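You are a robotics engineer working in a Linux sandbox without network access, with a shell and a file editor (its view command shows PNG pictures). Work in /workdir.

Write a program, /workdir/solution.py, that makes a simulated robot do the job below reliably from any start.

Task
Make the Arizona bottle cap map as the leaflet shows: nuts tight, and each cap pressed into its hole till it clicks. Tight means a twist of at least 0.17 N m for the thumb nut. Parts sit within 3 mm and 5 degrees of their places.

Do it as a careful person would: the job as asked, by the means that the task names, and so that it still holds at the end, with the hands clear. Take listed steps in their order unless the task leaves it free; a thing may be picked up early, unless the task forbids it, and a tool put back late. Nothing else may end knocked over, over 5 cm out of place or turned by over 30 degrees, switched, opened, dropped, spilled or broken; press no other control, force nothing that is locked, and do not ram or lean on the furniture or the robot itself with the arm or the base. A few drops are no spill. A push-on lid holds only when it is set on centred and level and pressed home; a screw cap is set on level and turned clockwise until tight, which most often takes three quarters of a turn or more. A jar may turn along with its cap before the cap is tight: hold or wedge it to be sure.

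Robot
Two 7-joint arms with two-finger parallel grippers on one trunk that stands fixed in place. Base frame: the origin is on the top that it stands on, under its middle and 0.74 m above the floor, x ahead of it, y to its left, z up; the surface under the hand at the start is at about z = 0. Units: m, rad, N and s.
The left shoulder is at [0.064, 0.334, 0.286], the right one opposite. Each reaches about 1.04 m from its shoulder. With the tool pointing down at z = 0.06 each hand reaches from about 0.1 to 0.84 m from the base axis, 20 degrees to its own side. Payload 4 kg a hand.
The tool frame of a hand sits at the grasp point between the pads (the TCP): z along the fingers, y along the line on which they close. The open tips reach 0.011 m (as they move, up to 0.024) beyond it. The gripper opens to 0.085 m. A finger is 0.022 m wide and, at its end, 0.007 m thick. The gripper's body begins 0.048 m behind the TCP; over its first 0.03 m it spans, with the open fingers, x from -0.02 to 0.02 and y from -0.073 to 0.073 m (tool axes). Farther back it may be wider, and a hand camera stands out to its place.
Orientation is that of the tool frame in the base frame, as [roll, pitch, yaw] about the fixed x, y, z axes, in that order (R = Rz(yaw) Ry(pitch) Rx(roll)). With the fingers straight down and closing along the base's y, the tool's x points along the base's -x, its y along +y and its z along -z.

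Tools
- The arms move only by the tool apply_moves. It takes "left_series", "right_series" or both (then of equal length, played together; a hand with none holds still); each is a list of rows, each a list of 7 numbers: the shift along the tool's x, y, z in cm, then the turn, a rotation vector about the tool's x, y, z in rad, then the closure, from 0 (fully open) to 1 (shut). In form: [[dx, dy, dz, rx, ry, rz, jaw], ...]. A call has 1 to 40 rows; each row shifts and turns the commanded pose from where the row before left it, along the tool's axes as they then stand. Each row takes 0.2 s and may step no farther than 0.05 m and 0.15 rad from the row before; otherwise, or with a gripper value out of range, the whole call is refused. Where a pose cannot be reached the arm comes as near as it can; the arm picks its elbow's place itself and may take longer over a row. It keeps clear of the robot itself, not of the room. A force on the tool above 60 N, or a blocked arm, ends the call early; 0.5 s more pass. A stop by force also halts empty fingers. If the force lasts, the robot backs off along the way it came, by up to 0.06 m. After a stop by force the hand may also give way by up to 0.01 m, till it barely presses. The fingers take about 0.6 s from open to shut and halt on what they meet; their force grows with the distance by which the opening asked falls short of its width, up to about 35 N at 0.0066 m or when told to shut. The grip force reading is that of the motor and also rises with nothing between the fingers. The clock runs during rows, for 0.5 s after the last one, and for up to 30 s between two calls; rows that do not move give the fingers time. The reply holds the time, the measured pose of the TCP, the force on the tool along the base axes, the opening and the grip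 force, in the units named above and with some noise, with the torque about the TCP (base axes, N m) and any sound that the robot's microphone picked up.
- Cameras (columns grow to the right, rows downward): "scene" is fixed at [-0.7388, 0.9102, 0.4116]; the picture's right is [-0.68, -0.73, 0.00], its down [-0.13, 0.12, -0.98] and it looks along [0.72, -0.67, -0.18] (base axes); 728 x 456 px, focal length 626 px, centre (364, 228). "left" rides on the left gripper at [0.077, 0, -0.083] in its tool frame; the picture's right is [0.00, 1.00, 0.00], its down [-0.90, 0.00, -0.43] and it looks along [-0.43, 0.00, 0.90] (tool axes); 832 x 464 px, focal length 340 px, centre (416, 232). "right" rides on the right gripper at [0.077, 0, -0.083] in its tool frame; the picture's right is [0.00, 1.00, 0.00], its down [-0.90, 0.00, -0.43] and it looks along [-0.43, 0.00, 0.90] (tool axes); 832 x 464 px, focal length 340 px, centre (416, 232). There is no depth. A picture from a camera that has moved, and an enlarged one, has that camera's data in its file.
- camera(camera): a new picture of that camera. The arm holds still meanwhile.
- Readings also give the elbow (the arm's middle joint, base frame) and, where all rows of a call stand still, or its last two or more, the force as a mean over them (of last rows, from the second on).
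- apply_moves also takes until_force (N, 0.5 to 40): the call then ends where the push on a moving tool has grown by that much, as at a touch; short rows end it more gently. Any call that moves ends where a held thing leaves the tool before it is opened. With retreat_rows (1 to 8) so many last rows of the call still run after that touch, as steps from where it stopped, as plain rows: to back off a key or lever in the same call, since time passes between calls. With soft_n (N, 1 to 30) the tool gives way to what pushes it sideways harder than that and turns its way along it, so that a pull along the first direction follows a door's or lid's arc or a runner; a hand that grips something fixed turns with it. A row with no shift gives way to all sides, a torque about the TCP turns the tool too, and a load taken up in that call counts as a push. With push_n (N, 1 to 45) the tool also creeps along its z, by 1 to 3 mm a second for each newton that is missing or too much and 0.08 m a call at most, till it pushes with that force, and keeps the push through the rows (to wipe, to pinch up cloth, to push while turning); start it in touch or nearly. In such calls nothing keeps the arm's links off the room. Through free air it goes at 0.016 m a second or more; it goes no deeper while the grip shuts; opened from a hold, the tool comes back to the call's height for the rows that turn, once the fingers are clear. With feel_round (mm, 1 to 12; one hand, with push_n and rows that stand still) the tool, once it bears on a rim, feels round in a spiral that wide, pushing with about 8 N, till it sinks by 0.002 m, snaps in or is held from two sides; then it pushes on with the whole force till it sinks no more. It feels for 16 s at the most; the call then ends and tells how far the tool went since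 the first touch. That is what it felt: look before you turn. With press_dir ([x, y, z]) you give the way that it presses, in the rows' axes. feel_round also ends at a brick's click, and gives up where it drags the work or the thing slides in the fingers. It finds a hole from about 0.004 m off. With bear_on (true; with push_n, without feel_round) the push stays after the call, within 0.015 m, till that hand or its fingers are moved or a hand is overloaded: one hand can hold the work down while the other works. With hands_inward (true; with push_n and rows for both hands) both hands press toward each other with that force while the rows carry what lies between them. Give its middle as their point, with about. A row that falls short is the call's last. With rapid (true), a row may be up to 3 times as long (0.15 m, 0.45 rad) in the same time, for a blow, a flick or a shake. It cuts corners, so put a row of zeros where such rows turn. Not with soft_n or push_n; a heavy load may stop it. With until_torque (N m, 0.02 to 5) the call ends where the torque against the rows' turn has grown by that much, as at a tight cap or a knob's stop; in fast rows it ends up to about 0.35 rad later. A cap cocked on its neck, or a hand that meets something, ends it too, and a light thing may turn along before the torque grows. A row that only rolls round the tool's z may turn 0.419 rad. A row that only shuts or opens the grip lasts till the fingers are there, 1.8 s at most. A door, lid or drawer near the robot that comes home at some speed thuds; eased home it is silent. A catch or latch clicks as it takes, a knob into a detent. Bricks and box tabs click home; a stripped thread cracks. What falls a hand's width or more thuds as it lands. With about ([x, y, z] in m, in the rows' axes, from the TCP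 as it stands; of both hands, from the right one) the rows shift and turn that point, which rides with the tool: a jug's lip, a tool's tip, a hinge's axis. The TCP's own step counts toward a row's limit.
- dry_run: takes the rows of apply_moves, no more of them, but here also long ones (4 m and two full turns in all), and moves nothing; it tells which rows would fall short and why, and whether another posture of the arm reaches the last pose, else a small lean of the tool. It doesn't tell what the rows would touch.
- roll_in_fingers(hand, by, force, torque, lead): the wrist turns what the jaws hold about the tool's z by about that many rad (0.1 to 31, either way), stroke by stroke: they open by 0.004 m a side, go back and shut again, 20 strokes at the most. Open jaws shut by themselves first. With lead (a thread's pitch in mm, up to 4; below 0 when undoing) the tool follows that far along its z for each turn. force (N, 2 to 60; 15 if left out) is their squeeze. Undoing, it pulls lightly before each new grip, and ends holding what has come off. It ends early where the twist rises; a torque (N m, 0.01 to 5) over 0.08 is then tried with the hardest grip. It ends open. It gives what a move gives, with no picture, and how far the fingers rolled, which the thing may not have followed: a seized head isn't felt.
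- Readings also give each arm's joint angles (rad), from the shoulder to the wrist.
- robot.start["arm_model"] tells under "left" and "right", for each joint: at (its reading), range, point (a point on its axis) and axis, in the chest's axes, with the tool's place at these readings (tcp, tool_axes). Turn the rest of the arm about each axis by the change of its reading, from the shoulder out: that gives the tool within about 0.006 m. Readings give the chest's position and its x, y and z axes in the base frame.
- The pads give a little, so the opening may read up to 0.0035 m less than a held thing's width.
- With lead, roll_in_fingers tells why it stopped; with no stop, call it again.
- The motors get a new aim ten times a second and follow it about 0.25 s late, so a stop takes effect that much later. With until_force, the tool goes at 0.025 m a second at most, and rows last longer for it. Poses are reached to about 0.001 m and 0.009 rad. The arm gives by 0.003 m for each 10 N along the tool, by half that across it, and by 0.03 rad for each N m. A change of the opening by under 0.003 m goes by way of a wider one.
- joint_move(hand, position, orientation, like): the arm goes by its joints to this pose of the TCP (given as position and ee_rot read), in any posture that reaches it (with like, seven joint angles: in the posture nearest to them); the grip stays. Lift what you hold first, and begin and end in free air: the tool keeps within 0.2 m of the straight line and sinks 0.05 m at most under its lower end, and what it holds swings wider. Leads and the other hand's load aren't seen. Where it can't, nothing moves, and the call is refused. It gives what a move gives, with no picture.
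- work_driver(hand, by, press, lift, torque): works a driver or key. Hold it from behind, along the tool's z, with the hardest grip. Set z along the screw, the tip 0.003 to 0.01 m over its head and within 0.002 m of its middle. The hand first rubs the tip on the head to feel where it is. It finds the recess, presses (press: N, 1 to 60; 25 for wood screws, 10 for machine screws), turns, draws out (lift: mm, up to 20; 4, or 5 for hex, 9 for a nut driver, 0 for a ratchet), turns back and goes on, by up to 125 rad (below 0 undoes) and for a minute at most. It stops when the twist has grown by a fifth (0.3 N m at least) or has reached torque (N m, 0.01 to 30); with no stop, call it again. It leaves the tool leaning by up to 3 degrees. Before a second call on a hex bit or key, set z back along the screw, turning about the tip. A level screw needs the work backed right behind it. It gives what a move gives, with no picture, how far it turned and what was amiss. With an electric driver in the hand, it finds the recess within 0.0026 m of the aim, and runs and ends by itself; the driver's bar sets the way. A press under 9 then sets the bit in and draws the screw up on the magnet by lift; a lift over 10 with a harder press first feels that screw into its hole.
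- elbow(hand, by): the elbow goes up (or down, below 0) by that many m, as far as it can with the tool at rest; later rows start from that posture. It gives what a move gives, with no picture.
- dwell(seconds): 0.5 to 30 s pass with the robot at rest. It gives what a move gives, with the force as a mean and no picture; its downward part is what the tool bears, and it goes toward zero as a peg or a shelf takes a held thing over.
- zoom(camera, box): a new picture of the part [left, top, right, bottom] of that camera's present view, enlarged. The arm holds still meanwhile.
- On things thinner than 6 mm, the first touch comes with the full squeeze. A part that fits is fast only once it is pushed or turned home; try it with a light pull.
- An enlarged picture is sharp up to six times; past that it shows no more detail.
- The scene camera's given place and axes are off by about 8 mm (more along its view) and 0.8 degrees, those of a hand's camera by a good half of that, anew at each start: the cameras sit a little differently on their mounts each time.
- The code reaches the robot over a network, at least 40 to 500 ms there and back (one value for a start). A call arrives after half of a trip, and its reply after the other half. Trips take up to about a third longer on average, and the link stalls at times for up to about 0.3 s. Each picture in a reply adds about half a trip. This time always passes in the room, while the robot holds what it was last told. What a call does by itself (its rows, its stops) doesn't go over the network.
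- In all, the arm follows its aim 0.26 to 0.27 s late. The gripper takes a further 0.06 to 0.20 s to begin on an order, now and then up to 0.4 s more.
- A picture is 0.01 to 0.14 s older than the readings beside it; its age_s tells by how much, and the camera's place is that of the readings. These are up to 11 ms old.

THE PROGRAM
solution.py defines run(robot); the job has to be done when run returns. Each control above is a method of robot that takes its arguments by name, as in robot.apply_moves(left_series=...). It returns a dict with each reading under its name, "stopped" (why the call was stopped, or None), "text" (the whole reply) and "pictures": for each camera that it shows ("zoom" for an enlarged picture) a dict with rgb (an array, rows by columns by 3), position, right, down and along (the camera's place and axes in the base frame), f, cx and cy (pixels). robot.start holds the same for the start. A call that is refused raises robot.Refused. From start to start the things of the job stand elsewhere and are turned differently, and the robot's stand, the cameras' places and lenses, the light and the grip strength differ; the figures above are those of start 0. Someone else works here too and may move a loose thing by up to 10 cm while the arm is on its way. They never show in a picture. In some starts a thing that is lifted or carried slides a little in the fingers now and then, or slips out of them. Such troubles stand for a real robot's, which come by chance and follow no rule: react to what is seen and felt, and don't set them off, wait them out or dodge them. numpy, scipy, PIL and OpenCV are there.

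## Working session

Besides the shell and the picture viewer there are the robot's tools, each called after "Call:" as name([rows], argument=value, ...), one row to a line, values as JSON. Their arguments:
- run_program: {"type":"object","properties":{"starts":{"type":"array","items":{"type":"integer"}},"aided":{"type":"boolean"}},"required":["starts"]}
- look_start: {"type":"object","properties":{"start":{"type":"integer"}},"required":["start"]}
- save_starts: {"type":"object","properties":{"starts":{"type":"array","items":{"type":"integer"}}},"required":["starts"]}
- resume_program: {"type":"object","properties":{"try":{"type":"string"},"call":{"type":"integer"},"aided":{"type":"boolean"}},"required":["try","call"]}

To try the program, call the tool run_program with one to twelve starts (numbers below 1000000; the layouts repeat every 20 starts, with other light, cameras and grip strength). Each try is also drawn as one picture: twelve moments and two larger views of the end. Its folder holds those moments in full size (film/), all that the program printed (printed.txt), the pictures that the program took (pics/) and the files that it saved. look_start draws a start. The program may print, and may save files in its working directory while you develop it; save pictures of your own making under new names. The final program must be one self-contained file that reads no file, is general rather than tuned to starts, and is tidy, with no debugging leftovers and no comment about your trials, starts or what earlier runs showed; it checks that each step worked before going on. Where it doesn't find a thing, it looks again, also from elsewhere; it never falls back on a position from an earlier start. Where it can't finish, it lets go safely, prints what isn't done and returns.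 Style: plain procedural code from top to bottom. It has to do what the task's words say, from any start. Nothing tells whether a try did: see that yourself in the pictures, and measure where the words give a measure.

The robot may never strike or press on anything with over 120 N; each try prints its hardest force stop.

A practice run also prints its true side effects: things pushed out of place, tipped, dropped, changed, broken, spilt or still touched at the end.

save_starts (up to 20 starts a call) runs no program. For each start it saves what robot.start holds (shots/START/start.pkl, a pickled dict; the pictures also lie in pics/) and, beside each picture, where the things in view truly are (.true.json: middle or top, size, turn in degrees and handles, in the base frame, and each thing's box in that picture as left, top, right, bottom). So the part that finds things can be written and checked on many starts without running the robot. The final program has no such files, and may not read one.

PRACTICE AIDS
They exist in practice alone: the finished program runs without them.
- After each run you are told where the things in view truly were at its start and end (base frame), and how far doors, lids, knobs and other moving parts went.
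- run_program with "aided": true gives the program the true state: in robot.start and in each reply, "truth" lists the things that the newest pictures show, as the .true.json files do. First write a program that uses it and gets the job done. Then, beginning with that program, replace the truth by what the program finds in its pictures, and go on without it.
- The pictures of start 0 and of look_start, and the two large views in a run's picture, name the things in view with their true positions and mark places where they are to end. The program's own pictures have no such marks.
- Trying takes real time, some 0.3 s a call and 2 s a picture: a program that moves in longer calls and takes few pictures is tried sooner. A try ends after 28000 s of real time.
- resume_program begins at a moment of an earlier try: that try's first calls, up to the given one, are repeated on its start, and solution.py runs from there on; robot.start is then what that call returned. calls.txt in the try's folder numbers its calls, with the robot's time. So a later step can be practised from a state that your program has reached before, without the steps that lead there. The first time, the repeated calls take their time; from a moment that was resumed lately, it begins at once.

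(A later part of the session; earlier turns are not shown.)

Call:
run_program(starts=[4,6,7,9,10,11,13,14,15,16,18,19], aided=true)

```text
start 4: the program ran to its end; ended at 1542 s after 895 calls; force stops 0; side effects: none; picture: runs/038_start4/film.png
truly, at the start (base frame, m): map plaque middle [0.214, 0.098, 0.024], turned -90.0 degrees; plywood state cutout middle [0.276, 0.39, 0.041], turned -63.0 degrees; spacer middle [0.457, -0.394, 0.006], turned 46.0 degrees; spacer middle [0.496, -0.286, 0.006], turned -146.0 degrees; spacer middle [0.257, -0.346, 0.016], turned -1.0 degrees; thumb nut middle [0.309, -0.311, 0.018], turned 92.0 degrees; thumb nut middle [0.497, -0.141, 0.008], turned 157.0 degrees; thumb nut middle [0.498, -0.339, 0.008], turned 56.0 degrees; yellow bottle cap middle [0.429, -0.143, 0.021], turned 0.0 degrees; yellow bottle cap middle [0.365, -0.329, 0.021], turned 0.0 degrees; red bottle cap middle [0.429, -0.081, 0.021], turned 0.0 degrees; yellow bottle cap middle [0.429, -0.205, 0.021], turned 0.0 degrees; red bottle cap middle [0.301, -0.205, 0.021], turned 0.0 degrees; red bottle cap middle [0.365, -0.205, 0.021], turned 0.0 degrees; white bottle cap middle [0.301, -0.081, 0.021], turned 0.0 degrees; red bottle cap middle [0.365, -0.267, 0.021], turned 0.0 degrees
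truly, at the end (base frame, m): map plaque middle [0.214, 0.098, 0.024], turned -90.0 degrees; plywood state cutout middle [0.218, 0.099, 0.035], turned -91.0 degrees; thumb nut middle [0.319, 0.015, 0.045], turned -139.0 degrees; thumb nut middle [0.32, 0.154, 0.045], turned 52.0 degrees; thumb nut middle [0.122, 0.077, 0.045], turned -89.0 degrees; yellow bottle cap middle [0.314, 0.058, 0.039], turned 13.0 degrees; yellow bottle cap middle [0.315, 0.111, 0.039], turned 30.0 degrees; red bottle cap middle [0.273, 0.032, 0.039], turned 34.0 degrees; yellow bottle cap middle [0.274, 0.085, 0.039], turned 71.0 degrees; red bottle cap middle [0.227, 0.139, 0.039], turned -3.0 degrees; red bottle cap middle [0.226, 0.032, 0.039], turned 0.0 degrees; white bottle cap middle [0.227, 0.085, 0.039], turned 45.0 degrees; red bottle cap middle [0.274, 0.139, 0.039], turned 15.0 degrees; blue bottle cap middle [0.142, 0.124, 0.039], turned 16.0 degrees; blue bottle cap middle [0.181, 0.032, 0.039], turned -5.0 degrees; blue bottle cap middle [0.182, 0.086, 0.039], turned 11.0 degrees
The map is finished.

start 6: the program ran to its end; ended at 1590 s after 1010 calls; force stops 0; side effects: none; picture: runs/038_start6/film.png
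truly, at the start (base frame, m): map plaque middle [0.321, 0.018, 0.024], turned -96.0 degrees; plywood state cutout middle [0.377, 0.29, 0.041], turned -98.0 degrees; spacer middle [0.222, -0.451, 0.006], turned 65.0 degrees; spacer middle [0.638, -0.287, 0.006], turned 152.0 degrees; spacer middle [0.233, -0.326, 0.006], turned -31.0 degrees; thumb nut middle [0.207, -0.213, 0.008], turned -164.0 degrees; thumb nut middle [0.402, -0.494, 0.008], turned -75.0 degrees; thumb nut middle [0.573, -0.441, 0.008], turned -119.0 degrees; yellow bottle cap middle [0.479, -0.243, 0.021], turned 0.0 degrees; yellow bottle cap middle [0.415, -0.429, 0.021], turned 0.0 degrees; red bottle cap middle [0.479, -0.181, 0.021], turned 0.0 degrees; yellow bottle cap middle [0.479, -0.305, 0.021], turned 0.0 degrees; red bottle cap middle [0.351, -0.305, 0.021], turned 0.0 degrees; red bottle cap middle [0.415, -0.305, 0.021], turned 0.0 degrees; white bottle cap middle [0.351, -0.181, 0.021], turned 0.0 degrees; red bottle cap middle [0.415, -0.367, 0.021], turned 0.0 degrees
truly, at the end (base frame, m): map plaque middle [0.32, 0.018, 0.024], turned -96.0 degrees; plywood state cutout middle [0.326, 0.019, 0.035], turned -96.0 degrees; thumb nut middle [0.417, -0.075, 0.045], turned -107.0 degrees; thumb nut middle [0.228, 0.006, 0.045], turned 122.0 degrees; thumb nut middle [0.432, 0.063, 0.045], turned -55.0 degrees; yellow bottle cap middle [0.381, 0.0, 0.039], turned 66.0 degrees; yellow bottle cap middle [0.424, 0.022, 0.039], turned 0.0 degrees; red bottle cap middle [0.375, -0.053, 0.039], turned -46.0 degrees; yellow bottle cap middle [0.419, -0.031, 0.039], turned 46.0 degrees; red bottle cap middle [0.328, -0.048, 0.039], turned -23.0 degrees; red bottle cap middle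 [0.386, 0.053, 0.039], turned 16.0 degrees; white bottle cap middle [0.334, 0.005, 0.039], turned 34.0 degrees; red bottle cap middle [0.339, 0.058, 0.039], turned 83.0 degrees; blue bottle cap middle [0.253, 0.051, 0.039], turned 61.0 degrees; blue bottle cap middle [0.289, 0.01, 0.039], turned 3.0 degrees; blue bottle cap middle [0.283, -0.044, 0.039], turned 47.0 degrees
nut 1: the nut slipped out of the right hand
The map is finished.

start 7: the program ran to its end; ended at 1725 s after 1127 calls; force stops 0; side effects: none; picture: runs/038_start7/film.png
truly, at the start (base frame, m): map plaque middle [0.313, 0.054, 0.024], turned -86.0 degrees; plywood state cutout middle [0.331, 0.321, 0.041], turned -86.0 degrees; spacer middle [0.566, -0.387, 0.006], turned -32.0 degrees; spacer middle [0.301, -0.503, 0.006], turned 165.0 degrees; spacer middle [0.182, -0.402, 0.006], turned -140.0 degrees; thumb nut middle [0.137, -0.134, 0.008], turned 93.0 degrees; thumb nut middle [0.178, -0.192, 0.008], turned 4.0 degrees; thumb nut middle [0.504, -0.229, 0.008], turned 107.0 degrees; yellow bottle cap middle [0.429, -0.193, 0.021], turned 0.0 degrees; yellow bottle cap middle [0.365, -0.379, 0.021], turned 0.0 degrees; red bottle cap middle [0.429, -0.131, 0.021], turned 0.0 degrees; yellow bottle cap middle [0.429, -0.255, 0.021], turned 0.0 degrees; red bottle cap middle [0.301, -0.255, 0.021], turned 0.0 degrees; red bottle cap middle [0.365, -0.255, 0.021], turned 0.0 degrees; white bottle cap middle [0.301, -0.131, 0.021], turned 0.0 degrees; red bottle cap middle [0.365, -0.317, 0.021], turned 0.0 degrees
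truly, at the end (base frame, m): map plaque middle [0.31, 0.052, 0.024], turned -86.0 degrees; plywood state cutout middle [0.316, 0.053, 0.035], turned -86.0 degrees; thumb nut middle [0.412, 0.115, 0.045], turned 128.0 degrees; thumb nut middle [0.22, 0.025, 0.045], turned -70.0 degrees; thumb nut middle [0.421, -0.024, 0.045], turned 130.0 degrees; yellow bottle cap middle [0.415, 0.019, 0.039], turned -14.0 degrees; yellow bottle cap middle [0.412, 0.071, 0.039], turned 57.0 degrees; red bottle cap middle [0.329, -0.014, 0.039], turned 29.0 degrees; yellow bottle cap middle [0.373, 0.042, 0.039], turned 74.0 degrees; red bottle cap middle [0.376, -0.011, 0.039], turned -19.0 degrees; red bottle cap middle [0.323, 0.093, 0.039], turned -29.0 degrees; white bottle cap middle [0.326, 0.04, 0.039], turned 16.0 degrees; red bottle cap middle [0.369, 0.096, 0.039], turned 43.0 degrees; blue bottle cap middle [0.239, 0.072, 0.039], turned 44.0 degrees; blue bottle cap middle [0.281, 0.037, 0.039], turned 121.0 degrees; blue bottle cap middle [0.284, -0.017, 0.039], turned 45.0 degrees
spacer 2: the spacer does not go onto its stud
spacer 1: a stud is not where it was
The map is finished.

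start 9: the program ran to its end; ended at 1337 s after 799 calls; force stops 0; side effects: none; picture: runs/038_start9/film.png
truly, at the start (base frame, m): map plaque middle [0.283, 0.05, 0.024], turned -90.0 degrees; plywood state cutout middle [0.251, 0.304, 0.041], turned -85.0 degrees; spacer middle [0.089, -0.132, 0.006], turned -178.0 degrees; spacer middle [0.329, -0.48, 0.006], turned 51.0 degrees; spacer middle [0.173, -0.314, 0.016], turned 30.0 degrees; thumb nut middle [0.186, -0.361, 0.018], turned 67.0 degrees; thumb nut middle [0.118, -0.175, 0.008], turned 58.0 degrees; thumb nut middle [0.113, -0.039, 0.008], turned -178.0 degrees; yellow bottle cap middle [0.379, -0.193, 0.021], turned 0.0 degrees; yellow bottle cap middle [0.315, -0.379, 0.021], turned 0.0 degrees; red bottle cap middle [0.379, -0.131, 0.021], turned 0.0 degrees; yellow bottle cap middle [0.379, -0.255, 0.021], turned 0.0 degrees; red bottle cap middle [0.251, -0.255, 0.021], turned 0.0 degrees; red bottle cap middle [0.315, -0.255, 0.021], turned 0.0 degrees; white bottle cap middle [0.251, -0.131, 0.021], turned 0.0 degrees; red bottle cap middle [0.315, -0.317, 0.021], turned 0.0 degrees
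truly, at the end (base frame, m): map plaque middle [0.283, 0.05, 0.024], turned -90.0 degrees; plywood state cutout middle [0.289, 0.051, 0.035], turned -90.0 degrees; thumb nut middle [0.192, 0.03, 0.045], turned 165.0 degrees; thumb nut middle [0.389, -0.032, 0.045], turned 145.0 degrees; thumb nut middle [0.389, 0.107, 0.045], turned -169.0 degrees; yellow bottle cap middle [0.386, 0.011, 0.039], turned 1.0 degrees; yellow bottle cap middle [0.386, 0.064, 0.039], turned 117.0 degrees; red bottle cap middle [0.345, -0.016, 0.039], turned 19.0 degrees; yellow bottle cap middle [0.345, 0.037, 0.039], turned -9.0 degrees; red bottle cap middle [0.298, -0.016, 0.039], turned 57.0 degrees; red bottle cap middle [0.345, 0.091, 0.039], turned 74.0 degrees; white bottle cap middle [0.298, 0.038, 0.039], turned 0.0 degrees; red bottle cap middle [0.298, 0.091, 0.039], turned 0.0 degrees; blue bottle cap middle [0.253, 0.038, 0.039], turned 47.0 degrees; blue bottle cap middle [0.213, 0.075, 0.039], turned 29.0 degrees; blue bottle cap middle [0.253, 0.091, 0.039], turned 17.0 degrees
The map is finished.

start 10: the program ran to its end; ended at 1556 s after 864 calls; force stops 0; side effects: none; picture: runs/038_start10/film.png
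truly, at the start (base frame, m): map plaque middle [0.322, 0.131, 0.024], turned -85.0 degrees; plywood state cutout middle [0.284, 0.416, 0.041], turned -90.0 degrees; spacer middle [0.034, -0.237, 0.006], turned 63.0 degrees; spacer middle [0.596, -0.245, 0.006], turned 137.0 degrees; spacer middle [0.579, -0.153, 0.006], turned -141.0 degrees; thumb nut middle [0.245, -0.314, 0.018], turned 40.0 degrees; thumb nut middle [0.484, -0.145, 0.008], turned 167.0 degrees; thumb nut middle [0.475, -0.399, 0.008], turned 149.0 degrees; yellow bottle cap middle [0.429, -0.143, 0.021], turned 0.0 degrees; yellow bottle cap middle [0.365, -0.329, 0.021], turned 0.0 degrees; red bottle cap middle [0.429, -0.081, 0.021], turned 0.0 degrees; yellow bottle cap middle [0.429, -0.205, 0.021], turned 0.0 degrees; red bottle cap middle [0.301, -0.205, 0.021], turned 0.0 degrees; red bottle cap middle [0.365, -0.205, 0.021], turned 0.0 degrees; white bottle cap middle [0.301, -0.081, 0.021], turned 0.0 degrees; red bottle cap middle [0.365, -0.267, 0.021], turned 0.0 degrees
truly, at the end (base frame, m): map plaque middle [0.323, 0.13, 0.024], turned -86.0 degrees; plywood state cutout middle [0.328, 0.132, 0.035], turned -86.0 degrees; thumb nut middle [0.435, 0.057, 0.045], turned 100.0 degrees; thumb nut middle [0.424, 0.195, 0.045], turned -140.0 degrees; thumb nut middle [0.234, 0.102, 0.045], turned 7.0 degrees; yellow bottle cap middle [0.428, 0.099, 0.039], turned 7.0 degrees; yellow bottle cap middle [0.424, 0.152, 0.039], turned 62.0 degrees; red bottle cap middle [0.342, 0.066, 0.039], turned 0.0 degrees; yellow bottle cap middle [0.385, 0.122, 0.039], turned -3.0 degrees; red bottle cap middle [0.381, 0.176, 0.039], turned 1.0 degrees; red bottle cap middle [0.389, 0.069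, 0.039], turned 56.0 degrees; white bottle cap middle [0.338, 0.119, 0.039], turned 50.0 degrees; red bottle cap middle [0.334, 0.172, 0.039], turned 91.0 degrees; blue bottle cap middle [0.293, 0.115, 0.039], turned -30.0 degrees; blue bottle cap middle [0.289, 0.169, 0.039], turned 77.0 degrees; blue bottle cap middle [0.25, 0.15, 0.039], turned 30.0 degrees
The map is finished.

start 11: the program ran to its end; ended at 1771 s after 968 calls; force stops 0; side effects: none; picture: runs/038_start11/film.png
truly, at the start (base frame, m): map plaque middle [0.255, 0.121, 0.024], turned 93.0 degrees; plywood state cutout middle [0.378, 0.381, 0.041], turned -89.0 degrees; spacer middle [0.537, -0.147, 0.006], turned 29.0 degrees; spacer middle [0.449, -0.424, 0.006], turned 146.0 degrees; spacer middle [0.238, -0.204, 0.006], turned 157.0 degrees; thumb nut middle [0.555, -0.314, 0.008], turned -127.0 degrees; thumb nut middle [0.23, -0.116, 0.008], turned -37.0 degrees; thumb nut middle [0.539, -0.362, 0.008], turned 71.0 degrees; yellow bottle cap middle [0.479, -0.143, 0.021], turned 0.0 degrees; yellow bottle cap middle [0.415, -0.329, 0.021], turned 0.0 degrees; red bottle cap middle [0.479, -0.081, 0.021], turned 0.0 degrees; yellow bottle cap middle [0.479, -0.205, 0.021], turned 0.0 degrees; red bottle cap middle [0.351, -0.205, 0.021], turned 0.0 degrees; red bottle cap middle [0.415, -0.205, 0.021], turned 0.0 degrees; white bottle cap middle [0.351, -0.081, 0.021], turned 0.0 degrees; red bottle cap middle [0.415, -0.267, 0.021], turned 0.0 degrees
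truly, at the end (base frame, m): map plaque middle [0.256, 0.12, 0.024], turned 93.0 degrees; plywood state cutout middle [0.251, 0.119, 0.035], turned 93.0 degrees; thumb nut middle [0.345, 0.146, 0.045], turned 49.0 degrees; thumb nut middle [0.145, 0.196, 0.045], turned -178.0 degrees; thumb nut middle [0.153, 0.058, 0.045], turned 39.0 degrees; yellow bottle cap middle [0.155, 0.101, 0.039], turned 30.0 degrees; yellow bottle cap middle [0.152, 0.154, 0.039], turned 84.0 degrees; red bottle cap middle [0.197, 0.076, 0.039], turned 33.0 degrees; yellow bottle cap middle [0.194, 0.13, 0.039], turned 77.0 degrees; red bottle cap middle [0.238, 0.186, 0.039], turned 28.0 degrees; red bottle cap middle [0.244, 0.079, 0.039], turned 33.0 degrees; white bottle cap middle [0.241, 0.132, 0.039], turned 45.0 degrees; red bottle cap middle [0.191, 0.183, 0.039], turned 62.0 degrees; blue bottle cap middle [0.328, 0.1, 0.039], turned 106.0 degrees; blue bottle cap middle [0.333, 0.193, 0.039], turned 59.0 degrees; blue bottle cap middle [0.286, 0.135, 0.039], turned 102.0 degrees
spacer 2: the spacer slipped out of the right hand
The map is finished.

start 13: the program ran to its end; ended at 1489 s after 937 calls; force stops 0; side effects: none; picture: runs/038_start13/film.png
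truly, at the start (base frame, m): map plaque middle [0.333, 0.1, 0.024], turned -90.0 degrees; plywood state cutout middle [0.325, 0.357, 0.041], turned -94.0 degrees; spacer middle [0.222, -0.083, 0.016], turned 50.0 degrees; spacer middle [0.068, -0.19, 0.006], turned -32.0 degrees; spacer middle [0.533, -0.172, 0.006], turned 25.0 degrees; thumb nut middle [0.167, 0.044, 0.008], turned 85.0 degrees; thumb nut middle [0.147, -0.038, 0.008], turned 156.0 degrees; thumb nut middle [0.44, -0.404, 0.008], turned 169.0 degrees; yellow bottle cap middle [0.429, -0.143, 0.021], turned 0.0 degrees; yellow bottle cap middle [0.365, -0.329, 0.021], turned 0.0 degrees; red bottle cap middle [0.429, -0.081, 0.021], turned 0.0 degrees; yellow bottle cap middle [0.429, -0.205, 0.021], turned 0.0 degrees; red bottle cap middle [0.301, -0.205, 0.021], turned 0.0 degrees; red bottle cap middle [0.365, -0.205, 0.021], turned 0.0 degrees; white bottle cap middle [0.301, -0.081, 0.021], turned 0.0 degrees; red bottle cap middle [0.365, -0.267, 0.021], turned 0.0 degrees
truly, at the end (base frame, m): map plaque middle [0.333, 0.103, 0.024], turned -90.0 degrees; plywood state cutout middle [0.338, 0.103, 0.035], turned -90.0 degrees; thumb nut middle [0.439, 0.16, 0.045], turned -137.0 degrees; thumb nut middle [0.439, 0.021, 0.045], turned -155.0 degrees; thumb nut middle [0.242, 0.081, 0.045], turned 115.0 degrees; yellow bottle cap middle [0.435, 0.063, 0.039], turned 34.0 degrees; yellow bottle cap middle [0.435, 0.116, 0.039], turned -11.0 degrees; red bottle cap middle [0.347, 0.036, 0.039], turned 32.0 degrees; yellow bottle cap middle [0.394, 0.089, 0.039], turned 42.0 degrees; red bottle cap middle [0.347, 0.143, 0.039], turned 71.0 degrees; red bottle cap middle [0.394, 0.036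, 0.039], turned 17.0 degrees; white bottle cap middle [0.347, 0.089, 0.039], turned -13.0 degrees; red bottle cap middle [0.394, 0.143, 0.039], turned 94.0 degrees; blue bottle cap middle [0.302, 0.089, 0.039], turned -28.0 degrees; blue bottle cap middle [0.302, 0.143, 0.039], turned 22.0 degrees; blue bottle cap middle [0.262, 0.127, 0.039], turned 50.0 degrees
cutout 1: the cutout slipped out of the left hand
cutout 1: the left arm was stopped on its way: stopped (left hand): the held thing left the tool; the commanded pose is now the measured one
blue 10: the cap does not go home in its hole
The map is finished.

start 14: the program ran to its end; ended at 1612 s after 1059 calls; force stops 0; side effects: none; picture: runs/038_start14/film.png
truly, at the start (base frame, m): map plaque middle [0.359, 0.06, 0.024], turned -84.0 degrees; plywood state cutout middle [0.346, 0.339, 0.041], turned -89.0 degrees; spacer middle [0.393, -0.493, 0.006], turned -8.0 degrees; spacer middle [0.137, -0.052, 0.006], turned 65.0 degrees; spacer middle [0.549, -0.215, 0.006], turned 86.0 degrees; thumb nut middle [0.23, -0.111, 0.008], turned 100.0 degrees; thumb nut middle [0.198, -0.34, 0.008], turned 113.0 degrees; thumb nut middle [0.473, -0.437, 0.008], turned -76.0 degrees; yellow bottle cap middle [0.479, -0.193, 0.021], turned 0.0 degrees; yellow bottle cap middle [0.415, -0.379, 0.021], turned 0.0 degrees; red bottle cap middle [0.479, -0.131, 0.021], turned 0.0 degrees; yellow bottle cap middle [0.479, -0.255, 0.021], turned 0.0 degrees; red bottle cap middle [0.351, -0.255, 0.021], turned 0.0 degrees; red bottle cap middle [0.415, -0.255, 0.021], turned 0.0 degrees; white bottle cap middle [0.351, -0.131, 0.021], turned 0.0 degrees; red bottle cap middle [0.415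, -0.317, 0.021], turned 0.0 degrees
truly, at the end (base frame, m): map plaque middle [0.358, 0.059, 0.024], turned -84.0 degrees; plywood state cutout middle [0.362, 0.061, 0.035], turned -84.0 degrees; spacer middle [0.457, 0.125, 0.026], turned 154.0 degrees; thumb nut middle [0.471, -0.012, 0.045], turned -150.0 degrees; thumb nut middle [0.458, 0.126, 0.045], turned 19.0 degrees; thumb nut middle [0.269, 0.029, 0.045], turned -17.0 degrees; yellow bottle cap middle [0.462, 0.031, 0.039], turned 60.0 degrees; yellow bottle cap middle [0.457, 0.083, 0.039], turned 92.0 degrees; red bottle cap middle [0.427, 0.002, 0.039], turned -16.0 degrees; yellow bottle cap middle [0.419, 0.053, 0.039], turned 31.0 degrees; red bottle cap middle [0.378, -0.005, 0.039], turned -32.0 degrees; red bottle cap middle [0.367, 0.101, 0.039], turned 173.0 degrees; white bottle cap middle [0.372, 0.048, 0.039], turned 30.0 degrees; red bottle cap middle [0.414, 0.106, 0.039], turned 91.0 degrees; blue bottle cap middle [0.284, 0.077, 0.039], turned 92.0 degrees; blue bottle cap middle [0.327, 0.044, 0.039], turned 118.0 degrees
red 5: the cap does not go home in its hole
red 5: the cap does not go home in its hole
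red 5: the cap does not go home in its hole
red 5: the cap does not lie in its hole
red 5: the cap does not go home in its hole
red 5: the cap does not go home in its hole
red 5: the cap does not go home in its hole
red 5: the cap does not go home in its hole
red 5: the cap does not go home in its hole
red 6: the cap does not lie in its hole
The map is finished.

start 15: the program ran to its end; ended at 1503 s after 973 calls; force stops 0; side effects: none; picture: runs/038_start15/film.png
truly, at the start (base frame, m): map plaque middle [0.368, 0.014, 0.024], turned -93.0 degrees; plywood state cutout middle [0.377, 0.27, 0.041], turned -91.0 degrees; spacer middle [0.165, -0.382, 0.006], turned -95.0 degrees; spacer middle [0.497, -0.513, 0.006], turned -8.0 degrees; spacer middle [0.251, -0.463, 0.006], turned -123.0 degrees; thumb nut middle [0.199, -0.244, 0.008], turned -66.0 degrees; thumb nut middle [0.532, -0.341, 0.008], turned 42.0 degrees; thumb nut middle [0.544, -0.427, 0.008], turned -17.0 degrees; yellow bottle cap middle [0.479, -0.243, 0.021], turned 0.0 degrees; yellow bottle cap middle [0.415, -0.429, 0.021], turned 0.0 degrees; red bottle cap middle [0.479, -0.181, 0.021], turned 0.0 degrees; yellow bottle cap middle [0.479, -0.305, 0.021], turned 0.0 degrees; red bottle cap middle [0.351, -0.305, 0.021], turned 0.0 degrees; red bottle cap middle [0.415, -0.305, 0.021], turned 0.0 degrees; white bottle cap middle [0.351, -0.181, 0.021], turned 0.0 degrees; red bottle cap middle [0.415, -0.367, 0.021], turned 0.0 degrees
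truly, at the end (base frame, m): map plaque middle [0.367, 0.015, 0.024], turned -93.0 degrees; plywood state cutout middle [0.371, 0.016, 0.035], turned -93.0 degrees; thumb nut middle [0.468, -0.073, 0.045], turned -6.0 degrees; thumb nut middle [0.275, 0.0, 0.045], turned 173.0 degrees; thumb nut middle [0.477, 0.066, 0.045], turned 131.0 degrees; yellow bottle cap middle [0.466, -0.03, 0.039], turned 45.0 degrees; yellow bottle cap middle [0.469, 0.023, 0.039], turned 32.0 degrees; red bottle cap middle [0.423, -0.054, 0.039], turned -14.0 degrees; yellow bottle cap middle [0.427, -0.001, 0.039], turned 72.0 degrees; red bottle cap middle [0.383, 0.055, 0.039], turned 96.0 degrees; red bottle cap middle [0.376, -0.052, 0.039], turned 65.0 degrees; white bottle cap middle [0.38, 0.002, 0.039], turned -6.0 degrees; red bottle cap middle [0.43, 0.052, 0.039], turned 13.0 degrees; blue bottle cap middle [0.297, 0.044, 0.039], turned 72.0 degrees; blue bottle cap middle [0.334, 0.005, 0.04], turned 146.0 degrees; blue bottle cap middle [0.332, -0.049, 0.039], turned 92.0 degrees
yellow 1: the yellow slipped out of the right hand
The map is finished.

start 16: the program ran to its end; ended at 19 s after 15 calls; force stops 0; side effects: none; picture: runs/038_start16/film.png
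truly, at the start (base frame, m): map plaque middle [0.383, 0.15, 0.024], turned -90.0 degrees; plywood state cutout middle [0.362, 0.421, 0.041], turned -85.0 degrees; spacer middle [0.607, -0.293, 0.006], turned 126.0 degrees; spacer middle [0.331, -0.299, 0.016], turned 92.0 degrees; thumb nut middle [0.232, -0.174, 0.008], turned 163.0 degrees; thumb nut middle [0.577, -0.169, 0.008], turned 91.0 degrees; thumb nut middle [0.192, -0.087, 0.008], turned -123.0 degrees; yellow bottle cap middle [0.479, -0.093, 0.021], turned 0.0 degrees; yellow bottle cap middle [0.415, -0.279, 0.021], turned 0.0 degrees; red bottle cap middle [0.479, -0.031, 0.021], turned 0.0 degrees; yellow bottle cap middle [0.479, -0.155, 0.021], turned 0.0 degrees; red bottle cap middle [0.351, -0.155, 0.021], turned 0.0 degrees; red bottle cap middle [0.415, -0.155, 0.021], turned 0.0 degrees; white bottle cap middle [0.351, -0.031, 0.021], turned 0.0 degrees; red bottle cap middle [0.415, -0.217, 0.021], turned 0.0 degrees; blue bottle cap middle [0.415, -0.093, 0.021], turned 0.0 degrees
truly, at the end (base frame, m): map plaque middle [0.383, 0.15, 0.024], turned -90.0 degrees; plywood state cutout middle [0.362, 0.421, 0.041], turned -85.0 degrees; spacer middle [0.607, -0.293, 0.006], turned 126.0 degrees; spacer middle [0.331, -0.299, 0.016], turned 92.0 degrees; thumb nut middle [0.232, -0.174, 0.008], turned 163.0 degrees; thumb nut middle [0.577, -0.169, 0.008], turned 91.0 degrees; yellow bottle cap middle [0.479, -0.093, 0.021], turned 0.0 degrees; yellow bottle cap middle [0.415, -0.279, 0.021], turned 0.0 degrees; red bottle cap middle [0.479, -0.031, 0.021], turned 0.0 degrees; yellow bottle cap middle [0.479, -0.155, 0.021], turned 0.0 degrees; red bottle cap middle [0.351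, -0.155, 0.021], turned 0.0 degrees; red bottle cap middle [0.415, -0.155, 0.021], turned 0.0 degrees; white bottle cap middle [0.351, -0.031, 0.021], turned 0.0 degrees; red bottle cap middle [0.415, -0.217, 0.021], turned 0.0 degrees; blue bottle cap middle [0.415, -0.093, 0.021], turned 0.0 degrees; blue bottle cap middle [0.479, -0.279, 0.021], turned 0.0 degrees
survey: the right arm was stopped on its way: stopped (right hand): the arm was blocked (upper arm on something outside); the commanded pose is now the measured one
survey: the right arm was stopped on its way: stopped (right hand): the arm was blocked (upper arm on something outside); the commanded pose is now the measured one
survey: the right arm was stopped on its way: stopped (right hand): the arm was blocked (upper arm on something outside); the commanded pose is now the measured one
Stopped: survey went wrong too often
withdrawing: the right arm was stopped on its way: stopped (right hand): the arm was blocked (upper arm on something outside); the commanded pose is now the measured one
withdrawing: the right arm was stopped on its way: stopped (right hand): the arm was blocked (upper arm on something outside); the commanded pose is now the measured one
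withdrawing: the right arm was stopped on its way: stopped (right hand): the arm was blocked (upper arm on something outside); the commanded pose is now the measured one
Stopped: withdrawing went wrong too often
Not done: spacer 1, spacer 2, spacer 3, cutout 1, nut 1, nut 2, nut 3, yellow 1, yellow 2, red 3, yellow 4, red 5, red 6, white 7, red 8, blue 9, blue 10, blue 11, blue 12, blue 13

start 18: the program ran to its end; ended at 1864 s after 1049 calls; force stops 0; side effects: none; picture: runs/038_start18/film.png
truly, at the start (base frame, m): map plaque middle [0.354, 0.111, 0.024], turned 97.0 degrees; plywood state cutout middle [0.375, 0.384, 0.041], turned -97.0 degrees; spacer middle [0.492, -0.399, 0.006], turned -147.0 degrees; spacer middle [0.605, -0.223, 0.006], turned 122.0 degrees; spacer middle [0.123, -0.016, 0.006], turned -5.0 degrees; thumb nut middle [0.538, -0.27, 0.008], turned -137.0 degrees; thumb nut middle [0.37, -0.368, 0.008], turned 113.0 degrees; thumb nut middle [0.3, -0.399, 0.008], turned 67.0 degrees; yellow bottle cap middle [0.479, -0.143, 0.021], turned 0.0 degrees; yellow bottle cap middle [0.415, -0.329, 0.021], turned 0.0 degrees; red bottle cap middle [0.479, -0.081, 0.021], turned 0.0 degrees; yellow bottle cap middle [0.479, -0.205, 0.021], turned 0.0 degrees; red bottle cap middle [0.351, -0.205, 0.021], turned 0.0 degrees; red bottle cap middle [0.415, -0.205, 0.021], turned 0.0 degrees; white bottle cap middle [0.351, -0.081, 0.021], turned 0.0 degrees; red bottle cap middle [0.415, -0.267, 0.021], turned 0.0 degrees
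truly, at the end (base frame, m): map plaque middle [0.354, 0.11, 0.024], turned 97.0 degrees; plywood state cutout middle [0.349, 0.109, 0.035], turned 97.0 degrees; thumb nut middle [0.256, 0.041, 0.045], turned 59.0 degrees; thumb nut middle [0.442, 0.143, 0.045], turned 164.0 degrees; thumb nut middle [0.238, 0.178, 0.045], turned -133.0 degrees; yellow bottle cap middle [0.254, 0.084, 0.039], turned 1.0 degrees; yellow bottle cap middle [0.415, -0.329, 0.021], turned 0.0 degrees; red bottle cap middle [0.298, 0.062, 0.039], turned 23.0 degrees; yellow bottle cap middle [0.292, 0.115, 0.039], turned 27.0 degrees; red bottle cap middle [0.351, -0.205, 0.021], turned 0.0 degrees; red bottle cap middle [0.345, 0.068, 0.039], turned -3.0 degrees; white bottle cap middle [0.341, 0.123, 0.039], turned -31.0 degrees; red bottle cap middle [0.415, -0.267, 0.021], turned 0.0 degrees; blue bottle cap middle [0.415, -0.143, 0.021], turned 0.0 degrees; blue bottle cap middle [0.479, -0.329, 0.021], turned 0.0 degrees; blue bottle cap middle [0.479, -0.267, 0.021], turned 0.0 degrees
white 7: the cap does not lie in its hole
white 7: the cap does not lie in its hole
white 7: the cap does not go home in its hole
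white 7: the cap does not go home in its hole
white 7: the cap does not go home in its hole
white 7: the cap does not go home in its hole
white 7: the cap does not go home in its hole
white 7: the cap does not go home in its hole
white 7: the cap does not go home in its hole
white 7: the cap does not go home in its hole
Stopped: white 7 went wrong too often
Not done: yellow 2, red 5, white 7, red 8, blue 9, blue 10, blue 11, blue 12, blue 13

start 19: the program ran to its end; ended at 1704 s after 970 calls; force stops 0; side effects: none; picture: runs/038_start19/film.png
truly, at the start (base frame, m): map plaque middle [0.311, 0.125, 0.024], turned -86.0 degrees; plywood state cutout middle [0.333, 0.383, 0.041], turned -90.0 degrees; spacer middle [0.24, -0.381, 0.006], turned -58.0 degrees; spacer middle [0.164, -0.085, 0.006], turned -113.0 degrees; spacer middle [0.129, -0.274, 0.006], turned -16.0 degrees; thumb nut middle [0.39, -0.387, 0.008], turned -138.0 degrees; thumb nut middle [0.506, -0.175, 0.008], turned 130.0 degrees; thumb nut middle [0.454, -0.375, 0.008], turned -15.0 degrees; yellow bottle cap middle [0.429, -0.143, 0.021], turned 0.0 degrees; yellow bottle cap middle [0.365, -0.329, 0.021], turned 0.0 degrees; red bottle cap middle [0.429, -0.081, 0.021], turned 0.0 degrees; yellow bottle cap middle [0.429, -0.205, 0.021], turned 0.0 degrees; red bottle cap middle [0.301, -0.205, 0.021], turned 0.0 degrees; red bottle cap middle [0.365, -0.205, 0.021], turned 0.0 degrees; white bottle cap middle [0.301, -0.081, 0.021], turned 0.0 degrees; red bottle cap middle [0.365, -0.267, 0.021], turned 0.0 degrees
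truly, at the end (base frame, m): map plaque middle [0.309, 0.126, 0.024], turned -86.0 degrees; plywood state cutout middle [0.314, 0.127, 0.035], turned -87.0 degrees; thumb nut middle [0.412, 0.19, 0.045], turned -112.0 degrees; thumb nut middle [0.42, 0.051, 0.045], turned -101.0 degrees; thumb nut middle [0.22, 0.099, 0.045], turned -125.0 degrees; yellow bottle cap middle [0.413, 0.093, 0.039], turned 45.0 degrees; yellow bottle cap middle [0.41, 0.146, 0.039], turned -9.0 degrees; red bottle cap middle [0.327, 0.061, 0.039], turned 5.0 degrees; yellow bottle cap middle [0.371, 0.117, 0.039], turned 14.0 degrees; red bottle cap middle [0.368, 0.17, 0.039], turned 74.0 degrees; red bottle cap middle [0.374, 0.063, 0.039], turned -8.0 degrees; white bottle cap middle [0.324, 0.114, 0.039], turned 35.0 degrees; red bottle cap middle [0.321, 0.168, 0.039], turned 62.0 degrees; blue bottle cap middle [0.279, 0.112, 0.039], turned 54.0 degrees; blue bottle cap middle [0.276, 0.165, 0.039], turned 21.0 degrees; blue bottle cap middle [0.237, 0.147, 0.039], turned 51.0 degrees
red 3: the cap does not lie in its hole
The map is finished.
```

```bash
cd /workdir && ls && wc -l src/*.py && ls runs 2>/dev/null | tail -20
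```

```text
__pycache__
an12.py
an13.py
cal1.py
cal2.py
data.py
dev.py
dev2.py
dev3.py
e1.py
e10.py
e11.py
e12.py
e12a.py
e13.py
e13a.py
e14.py
e15.py
e2.py
e3.py
e4.py
e5.py
e6.py
e7.py
e8.py
e8lib.py
e9.py
ed.py
fake.py
idchk.py
lg.sh
lib0.py
lv.sh
lv2.sh
m1.py
m2.py
m3.py
m4.py
mk.sh
mont.py
mounts.pkl
o1.txt
o2.txt
old
pics
pv.py
runs
scenes.pkl
sh.py
shots
solution.py
src
st5.py
start0
summ.py
t1.py
t10.py
t11.py
t12.py
t13.py
t14.py
t15.py
t16.py
t17.py
t18.py
t19.py
t2.py
t20.py
t21.py
t22.py
t23.py
t24.py
t25.py
t26.py
t27.py
t28.py
t29.py
t3.py
t4.py
t5.py
t6.py
t7.py
t8.py
t9.py
tr.py
und.py
v
vis0.py
x5L.npy
  102 src/a_head.py
  210 src/b_kin.py
  156 src/c_move.py
  136 src/d_cam.py
  102 src/e_edges.py
   89 src/e_fit.py
   64 src/f_calib.py
   44 src/g_room.py
  151 src/h_parts.py
  141 src/i_boards.py
  124 src/j_stock.py
  202 src/k_plan.py
  158 src/l_hold.py
  262 src/m_steps.py
   17 src/y_begin.py
   56 src/z_main.py
 2014 total
034_start5
035_start17
037_start1
037_start17
037_start2
037_start3
037_start4
037_start8
038_start10
038_start11
038_start13
038_start14
038_start15
038_start16
038_start18
038_start19
038_start4
038_start6
038_start7
038_start9
```

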